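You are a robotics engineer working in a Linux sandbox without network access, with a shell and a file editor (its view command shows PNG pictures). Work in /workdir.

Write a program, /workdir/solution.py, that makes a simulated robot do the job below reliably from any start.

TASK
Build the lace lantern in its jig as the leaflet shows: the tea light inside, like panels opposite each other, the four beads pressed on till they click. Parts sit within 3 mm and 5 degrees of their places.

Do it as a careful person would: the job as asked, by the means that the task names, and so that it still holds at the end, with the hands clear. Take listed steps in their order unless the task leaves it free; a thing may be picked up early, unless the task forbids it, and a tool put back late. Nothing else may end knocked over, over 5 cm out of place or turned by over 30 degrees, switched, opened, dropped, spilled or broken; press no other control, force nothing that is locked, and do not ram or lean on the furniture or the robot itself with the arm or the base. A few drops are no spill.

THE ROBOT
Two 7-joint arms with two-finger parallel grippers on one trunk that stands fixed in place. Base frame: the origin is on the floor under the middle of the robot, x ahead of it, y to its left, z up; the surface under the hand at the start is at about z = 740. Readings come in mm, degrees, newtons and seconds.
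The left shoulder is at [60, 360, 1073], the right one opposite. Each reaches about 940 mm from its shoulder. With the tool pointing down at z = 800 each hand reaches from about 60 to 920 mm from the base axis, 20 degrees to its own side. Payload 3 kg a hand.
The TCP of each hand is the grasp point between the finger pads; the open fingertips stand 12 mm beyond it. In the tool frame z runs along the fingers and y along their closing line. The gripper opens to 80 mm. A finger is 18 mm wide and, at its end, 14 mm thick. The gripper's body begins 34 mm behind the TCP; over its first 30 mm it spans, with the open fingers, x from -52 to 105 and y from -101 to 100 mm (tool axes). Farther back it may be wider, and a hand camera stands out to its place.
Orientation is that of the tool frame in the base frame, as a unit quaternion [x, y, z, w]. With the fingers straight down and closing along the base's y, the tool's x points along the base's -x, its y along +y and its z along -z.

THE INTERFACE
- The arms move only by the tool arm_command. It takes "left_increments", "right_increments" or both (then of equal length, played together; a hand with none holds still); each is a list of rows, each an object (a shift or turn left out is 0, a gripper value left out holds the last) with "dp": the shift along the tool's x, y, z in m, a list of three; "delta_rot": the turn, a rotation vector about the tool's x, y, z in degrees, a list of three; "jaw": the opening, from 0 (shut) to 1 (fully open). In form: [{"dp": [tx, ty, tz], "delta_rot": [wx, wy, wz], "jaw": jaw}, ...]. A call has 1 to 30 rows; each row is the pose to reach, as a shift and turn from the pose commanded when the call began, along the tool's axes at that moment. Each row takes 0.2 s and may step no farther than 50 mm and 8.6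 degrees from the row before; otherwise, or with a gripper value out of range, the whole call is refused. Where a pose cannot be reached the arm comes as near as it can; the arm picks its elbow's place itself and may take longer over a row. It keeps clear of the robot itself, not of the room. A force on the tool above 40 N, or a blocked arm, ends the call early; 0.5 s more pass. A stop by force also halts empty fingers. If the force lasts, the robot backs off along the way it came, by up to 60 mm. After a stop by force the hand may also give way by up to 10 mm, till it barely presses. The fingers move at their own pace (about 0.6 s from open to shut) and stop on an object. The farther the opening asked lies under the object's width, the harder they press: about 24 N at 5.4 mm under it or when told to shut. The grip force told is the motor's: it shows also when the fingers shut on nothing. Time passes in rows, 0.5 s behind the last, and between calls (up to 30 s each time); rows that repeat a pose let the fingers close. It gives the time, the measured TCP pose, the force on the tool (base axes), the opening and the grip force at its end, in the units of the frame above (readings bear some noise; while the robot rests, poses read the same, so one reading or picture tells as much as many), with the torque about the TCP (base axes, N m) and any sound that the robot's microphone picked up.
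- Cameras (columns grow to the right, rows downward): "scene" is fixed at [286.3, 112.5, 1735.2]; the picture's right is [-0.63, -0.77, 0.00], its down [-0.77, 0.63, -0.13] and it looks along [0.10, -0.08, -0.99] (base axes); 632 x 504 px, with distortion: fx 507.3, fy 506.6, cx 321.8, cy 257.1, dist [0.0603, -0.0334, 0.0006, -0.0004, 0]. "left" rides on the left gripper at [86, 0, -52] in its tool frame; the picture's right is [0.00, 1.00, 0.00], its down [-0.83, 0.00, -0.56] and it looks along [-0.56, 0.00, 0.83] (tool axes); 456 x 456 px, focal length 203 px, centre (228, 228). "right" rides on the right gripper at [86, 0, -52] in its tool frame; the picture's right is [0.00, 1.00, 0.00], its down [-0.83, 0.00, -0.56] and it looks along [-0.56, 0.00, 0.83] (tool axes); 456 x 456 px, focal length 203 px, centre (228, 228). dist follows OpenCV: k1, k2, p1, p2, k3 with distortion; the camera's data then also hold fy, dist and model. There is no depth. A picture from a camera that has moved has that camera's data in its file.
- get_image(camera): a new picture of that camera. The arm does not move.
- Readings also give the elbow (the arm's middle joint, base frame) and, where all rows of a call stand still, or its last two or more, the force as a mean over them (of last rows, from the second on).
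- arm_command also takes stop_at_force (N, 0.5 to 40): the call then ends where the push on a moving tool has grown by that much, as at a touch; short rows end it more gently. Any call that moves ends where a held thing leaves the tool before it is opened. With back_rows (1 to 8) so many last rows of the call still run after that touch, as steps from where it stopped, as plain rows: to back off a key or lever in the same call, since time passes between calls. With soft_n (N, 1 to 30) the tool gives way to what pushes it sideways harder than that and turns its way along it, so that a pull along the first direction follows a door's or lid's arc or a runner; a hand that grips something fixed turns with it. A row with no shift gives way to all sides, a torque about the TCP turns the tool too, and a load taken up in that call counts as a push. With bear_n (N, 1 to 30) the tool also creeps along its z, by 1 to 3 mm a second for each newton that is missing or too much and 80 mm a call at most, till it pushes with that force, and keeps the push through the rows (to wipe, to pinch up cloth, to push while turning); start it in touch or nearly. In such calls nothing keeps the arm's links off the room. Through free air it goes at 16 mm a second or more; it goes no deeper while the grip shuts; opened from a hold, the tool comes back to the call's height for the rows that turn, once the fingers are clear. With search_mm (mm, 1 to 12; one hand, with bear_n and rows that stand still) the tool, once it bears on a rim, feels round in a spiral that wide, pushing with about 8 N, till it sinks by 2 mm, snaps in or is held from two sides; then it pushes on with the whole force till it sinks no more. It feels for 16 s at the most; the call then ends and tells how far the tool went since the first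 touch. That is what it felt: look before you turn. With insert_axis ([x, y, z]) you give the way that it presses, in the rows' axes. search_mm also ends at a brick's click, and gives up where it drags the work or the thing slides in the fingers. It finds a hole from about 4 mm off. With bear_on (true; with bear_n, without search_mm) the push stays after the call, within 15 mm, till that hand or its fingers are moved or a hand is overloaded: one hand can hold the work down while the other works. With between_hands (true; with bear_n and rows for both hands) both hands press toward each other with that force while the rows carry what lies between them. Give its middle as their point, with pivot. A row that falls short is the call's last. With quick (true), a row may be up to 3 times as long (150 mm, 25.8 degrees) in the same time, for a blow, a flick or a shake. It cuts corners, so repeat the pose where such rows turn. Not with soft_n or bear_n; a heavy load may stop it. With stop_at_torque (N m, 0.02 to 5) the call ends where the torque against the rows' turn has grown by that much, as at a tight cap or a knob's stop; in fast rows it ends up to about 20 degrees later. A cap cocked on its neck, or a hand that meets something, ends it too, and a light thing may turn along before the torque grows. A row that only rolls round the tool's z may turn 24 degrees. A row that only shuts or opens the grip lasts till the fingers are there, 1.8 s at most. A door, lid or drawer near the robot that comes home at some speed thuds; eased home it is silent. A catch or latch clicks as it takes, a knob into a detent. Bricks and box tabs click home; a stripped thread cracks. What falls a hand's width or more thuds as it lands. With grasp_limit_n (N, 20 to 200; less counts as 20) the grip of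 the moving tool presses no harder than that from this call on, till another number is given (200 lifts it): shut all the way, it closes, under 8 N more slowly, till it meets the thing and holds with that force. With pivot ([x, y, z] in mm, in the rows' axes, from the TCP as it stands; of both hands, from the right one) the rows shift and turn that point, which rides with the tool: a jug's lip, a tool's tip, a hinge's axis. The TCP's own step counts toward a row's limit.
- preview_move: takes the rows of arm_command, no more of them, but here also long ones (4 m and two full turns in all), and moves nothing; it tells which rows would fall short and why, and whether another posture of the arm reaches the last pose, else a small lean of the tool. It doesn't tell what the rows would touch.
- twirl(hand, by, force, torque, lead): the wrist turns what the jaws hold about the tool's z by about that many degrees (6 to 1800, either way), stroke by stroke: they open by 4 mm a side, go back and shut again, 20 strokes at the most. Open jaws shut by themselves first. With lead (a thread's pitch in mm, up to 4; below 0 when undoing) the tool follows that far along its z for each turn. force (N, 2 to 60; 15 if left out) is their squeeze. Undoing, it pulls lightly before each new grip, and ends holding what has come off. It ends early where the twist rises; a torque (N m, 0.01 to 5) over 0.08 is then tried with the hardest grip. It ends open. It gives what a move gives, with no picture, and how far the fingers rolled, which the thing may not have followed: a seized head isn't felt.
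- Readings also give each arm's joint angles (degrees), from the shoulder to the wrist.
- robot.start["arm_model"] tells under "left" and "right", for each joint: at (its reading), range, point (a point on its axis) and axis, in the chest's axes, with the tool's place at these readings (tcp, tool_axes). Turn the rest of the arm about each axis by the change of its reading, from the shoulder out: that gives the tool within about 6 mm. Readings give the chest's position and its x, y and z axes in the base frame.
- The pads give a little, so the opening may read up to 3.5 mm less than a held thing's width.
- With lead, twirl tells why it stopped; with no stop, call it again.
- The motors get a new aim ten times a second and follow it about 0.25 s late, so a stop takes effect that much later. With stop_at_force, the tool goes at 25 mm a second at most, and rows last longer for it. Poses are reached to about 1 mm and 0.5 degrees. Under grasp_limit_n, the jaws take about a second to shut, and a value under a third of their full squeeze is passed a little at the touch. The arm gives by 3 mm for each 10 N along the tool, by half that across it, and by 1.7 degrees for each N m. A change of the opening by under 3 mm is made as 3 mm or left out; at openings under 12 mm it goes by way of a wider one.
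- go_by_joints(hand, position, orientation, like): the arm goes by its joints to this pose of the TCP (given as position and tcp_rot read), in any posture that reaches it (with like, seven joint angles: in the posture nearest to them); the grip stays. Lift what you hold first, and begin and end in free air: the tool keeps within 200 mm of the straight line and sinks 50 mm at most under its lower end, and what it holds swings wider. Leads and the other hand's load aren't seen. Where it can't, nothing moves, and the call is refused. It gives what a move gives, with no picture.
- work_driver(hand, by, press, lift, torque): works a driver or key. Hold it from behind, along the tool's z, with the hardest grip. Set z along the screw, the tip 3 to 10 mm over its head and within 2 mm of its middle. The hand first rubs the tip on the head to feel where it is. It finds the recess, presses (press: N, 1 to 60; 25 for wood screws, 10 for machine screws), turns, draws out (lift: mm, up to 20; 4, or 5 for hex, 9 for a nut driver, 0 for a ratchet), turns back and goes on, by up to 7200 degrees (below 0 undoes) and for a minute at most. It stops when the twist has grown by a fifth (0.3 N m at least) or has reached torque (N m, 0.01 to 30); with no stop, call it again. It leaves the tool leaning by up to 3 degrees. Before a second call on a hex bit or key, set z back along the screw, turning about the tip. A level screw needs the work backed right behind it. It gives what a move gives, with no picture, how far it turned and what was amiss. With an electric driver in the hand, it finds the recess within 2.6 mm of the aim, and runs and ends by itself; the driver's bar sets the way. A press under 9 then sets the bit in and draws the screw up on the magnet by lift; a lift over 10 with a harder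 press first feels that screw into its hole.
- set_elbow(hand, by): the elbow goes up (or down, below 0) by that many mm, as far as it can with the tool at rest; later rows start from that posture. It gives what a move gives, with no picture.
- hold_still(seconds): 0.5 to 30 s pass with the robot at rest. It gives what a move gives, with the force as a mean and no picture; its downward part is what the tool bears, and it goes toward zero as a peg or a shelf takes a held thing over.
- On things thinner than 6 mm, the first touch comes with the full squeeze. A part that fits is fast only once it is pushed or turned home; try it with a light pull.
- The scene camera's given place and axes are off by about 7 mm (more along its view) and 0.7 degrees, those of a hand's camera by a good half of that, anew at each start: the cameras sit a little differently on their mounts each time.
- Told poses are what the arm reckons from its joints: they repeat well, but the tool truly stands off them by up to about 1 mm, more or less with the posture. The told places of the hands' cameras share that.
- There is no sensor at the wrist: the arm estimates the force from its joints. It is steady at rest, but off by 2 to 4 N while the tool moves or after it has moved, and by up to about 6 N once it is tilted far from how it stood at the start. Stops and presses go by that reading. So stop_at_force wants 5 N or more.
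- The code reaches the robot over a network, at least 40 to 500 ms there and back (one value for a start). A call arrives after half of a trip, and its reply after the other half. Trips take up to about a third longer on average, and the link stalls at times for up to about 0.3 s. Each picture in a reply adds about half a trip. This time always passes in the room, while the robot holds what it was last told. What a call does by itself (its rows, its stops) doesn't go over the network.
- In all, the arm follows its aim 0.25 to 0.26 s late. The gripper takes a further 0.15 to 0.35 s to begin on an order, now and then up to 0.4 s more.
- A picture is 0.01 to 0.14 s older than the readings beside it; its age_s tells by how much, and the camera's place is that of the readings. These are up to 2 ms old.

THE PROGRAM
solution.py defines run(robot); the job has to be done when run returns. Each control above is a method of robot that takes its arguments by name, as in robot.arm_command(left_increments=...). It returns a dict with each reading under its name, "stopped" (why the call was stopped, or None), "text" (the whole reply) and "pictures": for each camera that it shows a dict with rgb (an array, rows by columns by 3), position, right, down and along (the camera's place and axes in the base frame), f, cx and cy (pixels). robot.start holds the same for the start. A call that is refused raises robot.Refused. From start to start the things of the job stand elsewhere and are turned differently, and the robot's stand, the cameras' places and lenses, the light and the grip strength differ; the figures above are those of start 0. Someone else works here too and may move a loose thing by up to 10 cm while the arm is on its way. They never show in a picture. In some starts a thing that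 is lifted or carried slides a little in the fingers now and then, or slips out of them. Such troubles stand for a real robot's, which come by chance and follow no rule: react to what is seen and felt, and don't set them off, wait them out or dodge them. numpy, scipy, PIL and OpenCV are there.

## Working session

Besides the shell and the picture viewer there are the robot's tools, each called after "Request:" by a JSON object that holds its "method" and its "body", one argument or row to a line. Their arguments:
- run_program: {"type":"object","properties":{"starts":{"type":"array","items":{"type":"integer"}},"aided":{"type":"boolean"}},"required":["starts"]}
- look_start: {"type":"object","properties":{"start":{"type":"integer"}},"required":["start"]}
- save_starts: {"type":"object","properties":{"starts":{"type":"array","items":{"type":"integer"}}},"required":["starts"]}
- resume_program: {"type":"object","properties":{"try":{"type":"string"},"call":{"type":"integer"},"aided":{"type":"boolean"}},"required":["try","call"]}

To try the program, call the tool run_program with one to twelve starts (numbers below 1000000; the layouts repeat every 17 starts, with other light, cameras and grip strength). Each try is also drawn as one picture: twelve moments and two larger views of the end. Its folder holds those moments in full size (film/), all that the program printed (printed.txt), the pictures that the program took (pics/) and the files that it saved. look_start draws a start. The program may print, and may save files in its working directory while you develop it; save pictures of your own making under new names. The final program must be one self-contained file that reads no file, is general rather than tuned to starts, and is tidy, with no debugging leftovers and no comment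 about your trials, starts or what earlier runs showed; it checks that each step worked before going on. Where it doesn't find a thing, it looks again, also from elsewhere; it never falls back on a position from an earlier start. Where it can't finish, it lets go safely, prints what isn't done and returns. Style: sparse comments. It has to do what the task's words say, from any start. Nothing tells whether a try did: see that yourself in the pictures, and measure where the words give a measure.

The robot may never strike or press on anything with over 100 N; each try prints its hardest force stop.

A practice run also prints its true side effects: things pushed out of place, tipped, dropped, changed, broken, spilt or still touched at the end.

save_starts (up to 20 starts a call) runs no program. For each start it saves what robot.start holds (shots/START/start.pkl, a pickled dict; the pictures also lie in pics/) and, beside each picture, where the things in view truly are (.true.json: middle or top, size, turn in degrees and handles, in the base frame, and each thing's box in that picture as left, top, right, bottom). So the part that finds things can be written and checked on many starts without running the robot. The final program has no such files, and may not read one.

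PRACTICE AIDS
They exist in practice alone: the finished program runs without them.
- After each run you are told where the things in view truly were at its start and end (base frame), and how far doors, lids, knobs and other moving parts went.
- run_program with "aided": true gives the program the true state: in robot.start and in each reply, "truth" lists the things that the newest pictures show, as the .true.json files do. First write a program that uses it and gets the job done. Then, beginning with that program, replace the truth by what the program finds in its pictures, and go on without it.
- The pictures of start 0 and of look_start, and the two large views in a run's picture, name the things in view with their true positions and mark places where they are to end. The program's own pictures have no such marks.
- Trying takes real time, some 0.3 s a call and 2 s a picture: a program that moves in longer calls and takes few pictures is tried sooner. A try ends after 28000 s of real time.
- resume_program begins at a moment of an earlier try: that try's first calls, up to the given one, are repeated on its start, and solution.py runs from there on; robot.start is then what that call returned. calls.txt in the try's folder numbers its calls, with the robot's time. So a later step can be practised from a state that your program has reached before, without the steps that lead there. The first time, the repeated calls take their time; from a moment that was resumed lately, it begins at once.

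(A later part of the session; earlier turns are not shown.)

View /workdir/v/a.png

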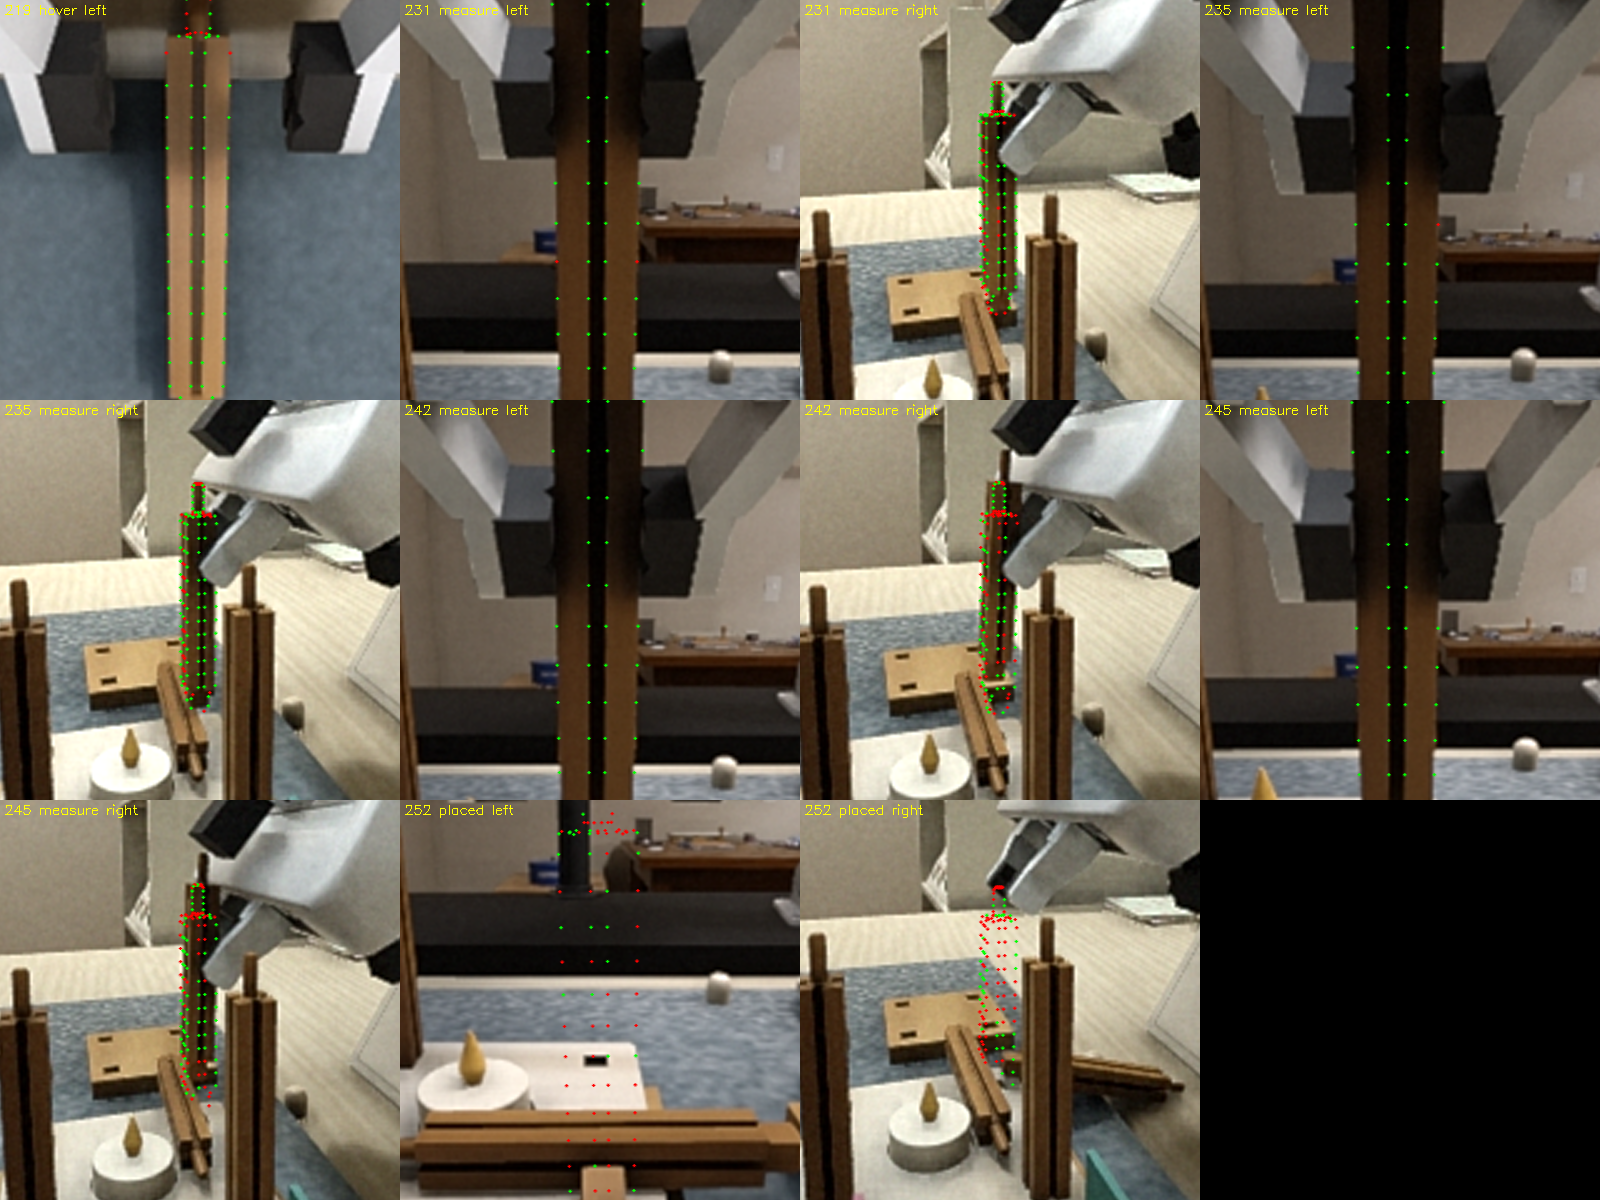

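```bash
cd /workdir; wc -l src/*; cat src/f_job.py
```

```text
   277 src/a_geo.py
   304 src/b_see.py
   211 src/c_find.py
   299 src/d_arm.py
   408 src/e_kit.py
   518 src/f_job.py
  2017 total


# The job

# How far beside the measured seat a part is offered, attempt by attempt.
PROBES = ((0, 0), (0, 0), (0, 1), (0, -1), (1.5, 0), (-1.5, 0), (0, 1.8), (0, -1.8))


def camera_on(target, distance, yaw, lean):
    """The tool pose from which the camera sees the target clear of the fingers."""
    pose = tool_pose((0, 0, 0), yaw, lean)
    return at(*(target - placed(pose, CAMERA[:3, 3] + distance * np.array([-0.375, 0, 0.927])))) @ pose


class Job:
    def __init__(self, robot):
        self.robot, self.readings = robot, dict(robot.start)
        self.arms = [Arm(robot, self.readings, 'left', 1), Arm(robot, self.readings, 'right', -1)]
        self.table = Table()
        self.overview, self.vain_hunts, self.doubted = None, collections.Counter(), []

    def other(self, arm):
        return self.arms[arm is self.arms[0]]

    def look(self, arm):
        picture = self.robot.get_image(camera=arm.name)['pictures'][arm.name]
        return View(picture, arm, [(each, each.told @ hand_boxes(each.opening)) for each in self.arms])

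    # Moving

    def move(self, arm, end, opening=80):
        """Takes a hand to a pose round everything else; an empty one takes the opening on the way."""
        opening = arm.opening if arm.load else opening
        for whim, margin in ((0, 15), (0, 7), (1, 12), (2, 7), (0, 3)):
            if apart(end, arm.pose) < 3 and abs(opening - arm.opening) < 4:
                return
            router = Router(arm, self.other(arm), self.table.obstacles(arm.load), max(opening, arm.opening), margin)
            way = router.find(end, whim)
            if not way:
                continue
            with contextlib.suppress(Refusal):
                if way[0].cost:
                    arm.go(way[0].pose, step=30)
                for stop in way[1:]:
                    arm.swing(stop.pose, stop.joints, 3 * (margin < 15))
                if not arm.load and abs(opening - arm.opening) > 3:
                    arm.set_jaw(opening)
                if apart(end, arm.pose) > 3:
                    arm.go(end, step=30)
                return
        raise Setback('the arm finds no way there')

    def travel(self, arm, end, opening=80):
        self.move(self.other(arm), self.other(arm).home)
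        self.move(arm, end, opening)

    def withdraw(self):
        """Takes both hands out of the way, the outer one first if it can."""
        outer, inner = sorted(self.arms, key=lambda arm: -arm.side * arm.pose[1, 3])
        with contextlib.suppress(Setback):
            self.move(outer, outer.home)
        self.move(inner, inner.home)
        self.move(outer, outer.home)
        return True

    def watch(self, holder, end):
        """Brings the idle hand to where it sees best how the part sits between the other hand's pads."""
        arm, part, tool = self.other(holder), holder.load, holder.pose
        part.pose, obstacles = tool @ holder.grip, self.table.obstacles(part)
        target = placed(0.7 * part.pose + 0.3 * end @ holder.grip, part.shape.middle / 2)
        poses = np.array([camera_on(target, distance, -yaw * arm.side, lean) for yaw in range(-15, 136, 15)
                          for distance, lean in ((240, 45), (270, 30), (290, 48), (320, 32), (380, 25))])
        poses = poses[np.isfinite(arm.strain(poses))]
        descent = raised(end, np.linspace(0, (tool - end)[2, 3] + 10, 3))
        busy = holder.bodies(holder.postures(descent, holder.joints), 50).reshape(-1, 4, 4)
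        bodies, merits = arm.bodies(arm.postures(poses)), []
        poses = poses[(clearance(bodies, busy, 60.0) > BERTH + 3) & (clearance(bodies, obstacles) > 18)]
        for pose in poses:
            camera = Camera(pose @ CAMERA, np.r_[tool @ hand_boxes(holder.opening), pose @ hand_boxes(80)])
            points, _, _, length, gradient = camera.edges(part.shape, part.pose, self.table.things(part))
            slopes = jacobian(tool, points, gradient)[:, [0, 2, 4]]
            merits.append(np.linalg.slogdet(slopes.T * length @ slopes + np.eye(3))[1])
        for k in np.argsort(merits - arm.strain(poses) / 4)[::-1][:8]:
            with contextlib.suppress(Setback):
                self.move(arm, poses[k])
                log('watch', merits[k], max(merits), untwist(poses[k] @ CAMERA)[:3], arm.joints.round())  #dbg
                if holder.reaches(end):
                    return
        self.move(arm, arm.home)

    # Looking round

    def tour(self, arm, stops):
        """Pictures from those of the poses that the arm gets to."""
        views = []
        for pose in stops:
            with contextlib.suppress(Setback):
                self.travel(arm, pose)
                views.append(self.look(arm))
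        if len(views) < len(stops): log('tour', len(views), len(stops))  #dbg
        return views

    def views_of(self, target, distance):
        """Pictures of a place from several sides, from no nearer than the distance."""
        arm, obstacles, stops = self.arms[int(target[1] < 0)], self.table.obstacles(), []
        things = self.table.things()
        things = things[clearance(things[:, None], (at(*target) @ column(1, -1, 1))[None]) > 3]
        for yaw in (55, -5, -65, -125):
            poses = np.array([camera_on(target, distance + more, yaw * arm.side, lean)
                              for more in (0, 40, 80, 130) for lean in (10, -10, 25)])
            roomy = clearance(poses[:, None] @ hand_boxes(80), obstacles, 25.0) > 20
            poses = poses[roomy & np.isfinite(arm.strain(poses))]
            eyes = (poses @ CAMERA)[:, :3, 3]
            stops += [pose for pose, eye in zip(poses, eyes) if first_hit(eye, (target - eye)[None], things)[0] > 1][:1]
        if len(stops) < 2:
            stops += [camera_on(target, 330, yaw * arm.side, -15) for yaw in (0, -90)]
        return self.tour(arm, stops)

    def find_base(self):
        """Looks down from above till two pictures agree on where the base is."""
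        views, found = [], []
        for (x, y), arm in itertools.product(((540, 200), (470, 140), (620, 260)), self.arms):
            pose = inv(arm.kit) @ tool_pose((x, y * arm.side, 1120), 0, -20)
            arm.go(at(z=(pose - arm.pose)[2, 3]) @ arm.pose)
            arm.swing(pose, arm.postures(pose[None])[0])
            views.append(self.look(arm))
            found += [pose for pose in [base_in(views[-1])] if pose is not None]
            for one, other in itertools.combinations(found, 2):
                if apart(one, other) < 25 and arm is self.arms[1]:
                    for each in self.arms:
                        each.kit = each.kit @ twist((untwist(one) + untwist(other)) / 2)
                    return views
        raise Setback('the base is not to be seen')

    def prepare(self):
        """Finds the base, calibrates each hand's camera on it and surveys the table."""
        self.table = Table()
        views = self.find_base()
        unknown = [box(-250, 150, -400, 400, MAT_Z, 115), box(150, 400, -400, 400, MAT_Z, 60),
                   box(240, 400, -400, 400, 60, 240)]
        self.table.fixtures += unknown
        for arm in self.arms:
            stops = [tool_pose((x, y * arm.side, z), 0, lean)
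                     for x, y, z, lean in ((30, 230, 230, -20), (100, 165, 215, -34), (30, 90, 230, -20))]
            stops += [camera_on(np.zeros(3), 240, yaw * arm.side, lean) for yaw, lean in ((65, -5), (0, 20), (-70, -5))]
            stops += [camera_on(80 * UP, 300, -50 * arm.side, 30)]
            views += self.tour(arm, stops)
            own = [view for view in views if view.arm is arm]
            calibrate(arm, own)
            log('cal score', outline_score(BASE, np.eye(4)[None], own, 1.2))  #dbg
            if len(own) < 5 or outline_score(BASE, np.eye(4)[None], own, 1.2)[0] < 0.4:
                raise Setback('the camera does not see the base well')
            log('cal', arm.name, untwist(arm.kit), untwist(arm.mount), [norm(v.own_error[:3, 3]).round(2) for v in views if v.arm is arm])  #dbg
        del self.table.fixtures[-len(unknown):]
        self.table.survey(views)
        for arm, idle in (self.arms, self.arms[::-1]):
            arm.bounds = np.r_[WALLS, grown(idle.bodies(idle.postures(idle.home[None]))[0], 15)]
        keep('survey', self, views)  #dbg
        return True

    def examine(self, name, place, hints=()):
        """The best match of a part in close looks at a place, if there is any."""
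        radius = SHAPES[name].radius
        views = self.views_of(place, 110 + 2.5 * radius)
        hints = [pose for pose in hints if norm(placed(pose, SHAPES[name].middle) - place) < 2 * radius + 30]
        keep('examine', self, views, name=name, place=place, hints=hints)  #dbg
        return self.table.spot(name, views, around(place, 25 + radius), 1, True, hints)

    def sightings(self, name, leads, hints):
        """Matches of a missing part at the leads, and then all over the table from there outward."""
        for place in leads:
            yield from self.examine(name, place, hints)
        likely = leads[0] if leads else UP
        for place in sorted(grid([-120, 110], [-280, -95, 95, 280], [10]), key=lambda place: norm(place - likely)):
            views = self.views_of(place, 260)
            keep('hunt', self, views, name=name, place=place)  #dbg
            for part in self.table.spot(name, views, around(place, 150), 2, True):
                yield from self.examine(name, part.middle, [part.pose])

    def admit(self, sightings):
        """Takes the first clear sighting of a part, or else the best fair one; tells whether there was one."""
        seen = self.table.ghosts = []
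        for part in sightings:
            seen.append(part)
            if part.score > CLEAR + 0.03:
                break
        self.table.ghosts = []
        best = max(seen, key=lambda part: part.score, default=None)
        if not best or best.score < KINDS[best.name].least:
            return False
        best.sure = True
        self.table.parts.append(best)
        return True

    def take_stock(self, needed, seat):
        """Makes sure of doubtful parts and looks for missing ones, since they may lie in the way."""
        table, before = self.table, self.overview
        self.withdraw()
        self.overview = self.robot.get_image(camera='scene')['pictures']['scene']
        for part in [part for part in table.parts if not part.sure]:
            table.parts.remove(part)
            if not self.admit(self.examine(part.name, part.middle, [part.pose])):
                table.forget(part)
        for name, kind in KINDS.items():
            while table.count(name) < kind.count and self.vain_hunts[name] < (3 if name == needed else 1):
                leads, hints, lost = [], [seat] * (name == needed), table.lost.pop(name, None)
                if lost and before:
                    vacated = grown(lost.pose @ lost.shape.boxes, 12)
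                    leads = changed_places(before, self.overview, self.arms[0].kit, table.obstacles(), vacated)[:3]
                    leads += lost.trail + [lost.middle]
                    hints.append(lost.pose)
                    keep('leads', self, [], name=name, scenes=(before['number'], self.overview['number']), vacated=vacated)  #dbg
                log('hunt', name, *leads)  #dbg
                leads += [placed(seat, kind.shape.middle)] * (name == needed)
                self.vain_hunts[name] += not self.admit(self.sightings(name, leads, hints))

    def lantern_views(self):
        """A picture from each hand, tied to the base."""
        views = [self.look(arm) for arm in self.arms]
        for view in views:
            anchor(view, self.table.things(self.table.base))
        return views

    # Taking a part

    def take(self, plan):
        """Looks at the part once more from just above, and grips it."""
        arm, part, table = plan.arm, plan.part, self.table
        log('plan', part.name, arm.name, plan.cost, plan.opening, part.middle, 'grip', untwist(inv(part.pose) @ plan.grasp)[:3], 'lean', np.degrees(np.arccos(-0.9999999 * np.array([plan.grasp[2, 2], (plan.goal @ inv(part.pose) @ plan.grasp)[2, 2]]))))  #dbg
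        arm.mishaps.append(plan.grasp)
        self.travel(arm, hovering(plan.grasp), plan.opening)
        views = [self.look(arm)]
        score, pose = table.follow(part, views, 1.5)
        rest = at(*-part.pose[:2, 3], -ground(part.middle, table.mat)) @ part.pose
        nearby = resting_poses(part.shape, rest, views, around(part.middle, 40 + part.shape.radius), table.mat)
        nearby = search(part.shape, nearby, views, table.things(part))
        log('hover', part.score, score, untwist(pose @ inv(part.pose) @ at(*part.middle)) - np.r_[part.middle, 0, 0, 0], 'nearby', *[(s, (p - part.pose)[:3, 3]) for s, p in nearby])  #dbg
        keep('hover', self, views, part=part, pose=pose)  #dbg
        elsewhere = any(other > score + 0.15 and misfit(part.shape, there, pose)[1] > 4 for other, there in nearby)
        if elsewhere or score < 0.4 * min(part.score, 0.6):
            if all(norm(part.middle - place) > 4 for place in self.doubted):
                self.doubted.append(part.middle)
                table.forget(part)
                raise Setback('it is no longer where it was')
            pose = part.pose
        shift = placed(pose, part.shape.middle) - part.middle
        pose = at(*np.clip(shift[:2], -4, 4)) @ part.pose if part.shape.round or pose[2, 2] < 0.99 else pose
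        grasp, part.pose = pose @ inv(part.pose) @ plan.grasp, pose
        arm.go(hovering(grasp))
        part.sure, unloaded = False, arm.bearing
        descent = [hovering(grasp, distance) for distance in (35, 30, 25, 20, 15, 10, 6, 4, 2.5, 1, 0)]
        if arm.play(descent, stop_at_force=8) and arm.pose[2, 3] > grasp[2, 3] + 2:
            raise Setback('the hand met something on the way down')
        for relief in (0, 1.5, 2.5):
            arm.settle(np.zeros(3), grasp[:3, 3] + relief * UP, 1.0, 1.0)
            if arm.bearing < unloaded + 4:
                break
        if shortfall(plan.width):
            arm.lower(4.5, 5, 1)
        arm.set_jaw(0)
        log('grip', arm.opening, untwist(inv(grasp) @ arm.pose))  #dbg
        if not max(plan.width - 4, 0.5) < arm.opening < plan.width + (2.5 if pose[2, 2] > 0.5 else 6):
            arm.set_jaw(plan.opening)
            raise Setback('the fingers did not get it')
        arm.pinch = inv(grasp) @ pose
        arm.grip = arm.squared(inv(arm.pose) @ pose)
        arm.load, arm.origin, part.sure = part, pose, True
        arm.mishaps.pop()

    def carry(self, arm, pose):
        """Takes the held part to a pose."""
        arm.lift(16, 8)
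        self.travel(arm, pose @ inv(arm.grip))

    def release(self, arm):
        arm.load.pose = arm.pose @ arm.grip
        arm.set_jaw(max(arm.opening + 12, 14))
        arm.lift(45)

    def put_down(self, arm, pose):
        """Sets the held part down outside the lantern."""
        part, arm.grip = arm.load, arm.squared(arm.grip)
        self.carry(arm, at(z=40) @ pose)
        arm.lower(44, 6)
        if part.name in WALLING and (arm.pose @ arm.grip - pose)[2, 3] > 10:
            arm.feel_in()
        self.release(arm)
        part.sure = False

    def move_into_the_open(self, part, seat):
        """Tells whether the hand could get at the part."""
        plan = plan_into_the_open(self.arms, self.table, part, seat)
        log('into the open', part.name, part.middle, plan and plan.cost)  #dbg
        if plan:
            self.take(plan)
            self.put_down(plan.arm, plan.goal)
        return bool(plan)

    def nudge(self, part):
        """Pushes a part out of a corner where the fingers cannot close on it; tells whether there was a way."""
        plan = plan_nudge(self.arms, self.table, part)
        part.sure = False
        if plan:
            arm, opening, start, end, pose = plan
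            log('nudge', part.name, part.middle, arm.name, opening, untwist(start), end[:3, 3], placed(pose, part.shape.middle))  #dbg
            arm.mishaps.append(start)
            self.travel(arm, at(z=40) @ start, opening)
            if arm.play(arm.path(start, step=5), stop_at_force=7):
                raise Setback('the hand met something')
            if 'panel' in part.name:
                arm.lower(5, 5, 1)
            shift = (end - start)[:3, 3]
            if not arm.play(arm.path(at(*shift) @ arm.pose, step=3), stop_at_force=9):
                part.pose = pose
            arm.go(at(*UP - 3 * unit(shift)) @ arm.pose)
            arm.lift(45)
        return bool(plan)

    def make_room(self):
        """Moves a part that the lantern would hem in, if the hand can get at one; tells whether it did."""
        for name in TOPPING:
            seat = dict(STEPS)[name]
            for part in self.table.loose(name):
                if part.hemmed is None:
                    part.hemmed = hemmed_in(self.arms, self.table, part, seat)
                if part.hemmed and self.move_into_the_open(part, seat):
                    return True
        return False

    # Setting it in

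    def measure(self, arm):
        part, tool = arm.load, arm.pose
        part.pose = tool @ arm.grip
        near, far = views = self.lantern_views()[::arm.side]
        self.table.tie_to_frame(near, far)
        part.pose = tool @ at(y=(near.pose - near.reckoned)[:3, 3] @ tool[:3, 1]) @ arm.squared(arm.grip)
        part.pose = self.table.held_pose(part, tool, views)
        keep('measure', self, views, part=part, pose=part.pose, tool=tool, grip=arm.grip)  #dbg
        arm.grip = inv(tool) @ part.pose
        return views

    def start_panel(self, arm, goal, side):
        """One lower corner into its groove, then the other, so that the panel's length need not fit at once."""
        def tool(x, z, tilt):
            return goal @ at(side * (37.5 + x), 0, POST_TOP + z, 0, side * tilt) @ at(-side * 37.5) @ inv(arm.grip)
        start, corner = tool(-1.2, 2.5, 3.5), placed(arm.grip, [side * 15, 0, 0])
        arm.go(at(z=2) @ start, start)
        arm.settle(corner, placed(start, corner), 0.4, 1.0)
        stops = [tool(-1.2, -2, 3.5), tool(1, -2.5, 3.5), tool(1, -8, 3.5), tool(0, -14, 0)]
        return not arm.play(arm.path(*stops, step=1.6, turn=0.9), stop_at_force=5)

    def insert(self, arm, goal, attempt):
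        """Lowers the held part into its seat; tells whether it went all the way."""
        name, depth = arm.load.name, KINDS[arm.load.name].depth

        def height():
            return (arm.pose @ arm.grip)[2, 3] - goal[2, 3] - shortfall(arm.opening)
        arm.snapped = False
        if 'panel' in name:
            if not self.start_panel(arm, goal, np.sign(goal[:3, 0] @ arm.pose[:3, 0]) * (-1) ** attempt):
                log('no start', height())  #dbg
                return False
            arm.lower(height() - 5, 10, 4)
            arm.lower(min(height(), 8) + 4, 7)
        else:
            arm.go(at(z=depth + 3) @ goal @ inv(arm.grip))
            arm.settle(arm.grip[:3, 3], goal[:3, 3] + (depth + 3) * UP, 0.4, 1.0)
            arm.lower(height() + 5, 6)
        log('height', height())  #dbg
        if name in ('post', 'bead') and height() > 6 and not arm.snapped:
            arm.feel_in()
            log('searched', height(), untwist(inv(goal) @ arm.pose @ arm.grip))  #dbg
        if name == 'bead':
            for force in (20, 30):
                if height() < 6 and not arm.snapped:
                    arm.lower(0.4 * force + 2, force)
                    log('pressed', height(), arm.snapped)  #dbg
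            return arm.snapped or height() < 3
        return height() < (20 if 'panel' in name else min(depth / 2, 4))

    def set_in(self, arm, seat):
        """Carries the held part over its seat, measures it there and sets it in."""
        part, kind = arm.load, KINDS[arm.load.name]
        self.carry(arm, at(z=kind.depth + 32) @ seat)
        self.watch(arm, at(z=shortfall(arm.opening)) @ seat @ inv(arm.grip))
        for attempt, aside in enumerate(PROBES):
            self.measure(arm)
            seat = misfit(part.shape, part.pose, seat)[0]
            arm.go(at(z=kind.depth + 7) @ seat @ inv(arm.grip))
            goal = self.table.goal(part, seat, self.measure(arm))
            if self.insert(arm, goal @ at(*aside), attempt):
                if part.name == 'roof':  # Takes up the play of the plug, the pins and the posts toward the middle.
                    arm.settle(arm.grip[:3, 3], seat[:3, 3], 0.7, 2.0)
                return
            arm.lift(seat[2, 3] + kind.depth + 20 - (arm.pose @ arm.grip)[2, 3], 10)
        raise Setback('it would not go in')

    def press_home(self, arm, part):
        """Pushes a bead that sits on its pin, or a panel that stands in its grooves, home with the fingertips."""
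        bead, heading = part.name == 'bead', np.degrees(np.arctan2(*part.pose[1::-1, 1]))
        top = placed(part.pose, 2 * part.shape.middle)
        above = top + (17 if bead else 17 + shortfall(75)) * UP
        tips = np.array([tool_pose(above, heading + yaw) for yaw in range(0, 360, 45 if bead else 180)])
        tip = tips[np.argmin(arm.strain(tips))]
        self.travel(arm, at(z=20) @ tip, 0)
        arm.go(tip, step=8)
        for force in (20, 32) if bead else (7,):
            if not arm.snapped:
                arm.lower(arm.pose[2, 3] - top[2] - 12 + 0.4 * force, force)
        arm.lift(45)

    def fetch(self, name, seat):
        """Takes the handiest part of a kind, and gives the plan for it; or else makes one handier."""
        table, loose = self.table, self.table.loose(name)
        if not loose:
            raise Setback('it is not to be found')

        def planned(part, pose):
            return best_plan(self.arms, part, pose, seat, table.obstacles(part))

        def bother(plan):
            carrying = norm(plan.part.middle - seat[:3, 3]) / 100 * (name == 'bead')
            return plan.cost + carrying - 100 * plan.part.in_the_way

        for part in loose:
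            if 'panel' in name and part.pose[2, 2] < 0.99:  # A panel may go in either way up.
                ends = part.pose, part.pose @ at(z=96, pitch=180)
                part.pose = min(ends, key=lambda pose: (planned(part, pose).cost, -pose[2, 2]))
        plan = min((planned(part, part.pose) for part in loose), key=bother)
        if plan.cost > (8 if name == 'bead' else 15) and self.move_into_the_open(plan.part, seat):
            return None
        if np.isinf(plan.cost):
            if any(self.nudge(part) for part in loose):
                return None
            raise Setback('the hand cannot get at it')
        self.take(plan)
        return plan

    def fit_part(self, name, seat, attempt):
        """One try at a step; tells whether it is done."""
        table, kind = self.table, KINDS[name]
        self.take_stock(name, seat)
        for part in table.loose(name):
            if np.less(misfit(part.shape, part.pose, seat)[1:], (2.0, 3.0)).all() and name != 'bead':
                part.seat = seat
                return True
        if name in WALLING and attempt < 8 and self.make_room():
            return False
        plan = self.fetch(name, seat)
        if not plan:
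            return False
        arm, part = plan.arm, plan.part
        arm.mishaps.append(plan.goal @ inv(arm.grip))
        self.set_in(arm, plan.goal)
        arm.mishaps.pop()
        self.release(arm)
        proud, part.pose, part.sure = (part.pose - seat)[2, 3] > 3, plan.goal, False
        if ('panel' in name and proud) or (name == 'bead' and not arm.snapped):
            self.press_home(arm, part)
        part.seat = plan.goal
        views = self.lantern_views()
        score = table.check(part, views)
        log('placed', score)  #dbg
        keep('placed', self, views, part=part, pose=part.pose)  #dbg
        part.sure = arm.snapped if name == 'bead' else score > 0.7 * kind.least
        if not part.sure:
            raise Setback('it does not sit in its place')
        return True

    def free_the_hands(self):
        """Gives up on what has been dropped, and puts back what is still held."""
        for arm in self.arms:
            if arm.load and arm.dropped:
                arm.load.pose, arm.load.trail = arm.origin, [arm.pose[:3, 3] * (1, 1, 0)]
                self.table.forget(arm.load)
                arm.load = None
            if arm.load:
                self.put_down(arm, arm.origin)

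    def let_go(self):
        """Sets what is still held on whatever is under it."""
        for arm in self.arms:
            with contextlib.suppress(Setback):
                if arm.load:
                    arm.lower(arm.pose[2, 3] - TABLE_Z, 6, 4)
                    self.release(arm)
            arm.load = None

    def persist(self, title, step):
        """Tries a step until it is done; tells whether it is."""
        log('==', title, self.readings['time_s'])  #dbg
        troubles = collections.Counter()
        for attempt in range(24):
            try:
                self.free_the_hands()
                if step(attempt):
                    return True
            except (Setback, ValueError, IndexError) as trouble:
                log('SETBACK', title, trouble if isinstance(trouble, Setback) else _tb.format_exc()[-600:])  #dbg
                print(f'{title}: {trouble}')
                troubles[str(trouble)] += 1
                if troubles[str(trouble)] == 5:
                    break
        return False

    def build(self):
        steps = list(STEPS)
        if self.persist('survey', lambda attempt: self.prepare()):
            while steps and self.persist(steps[0][0], functools.partial(self.fit_part, *steps[0])):
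                del steps[0]
        if not self.persist('clearing the hands', lambda attempt: self.withdraw()):
            self.let_go()
        print('Not done: ' + ', '.join(name for name, _ in steps) if steps else 'The lantern is built.')


def run(robot):
    Job(robot).build()
```

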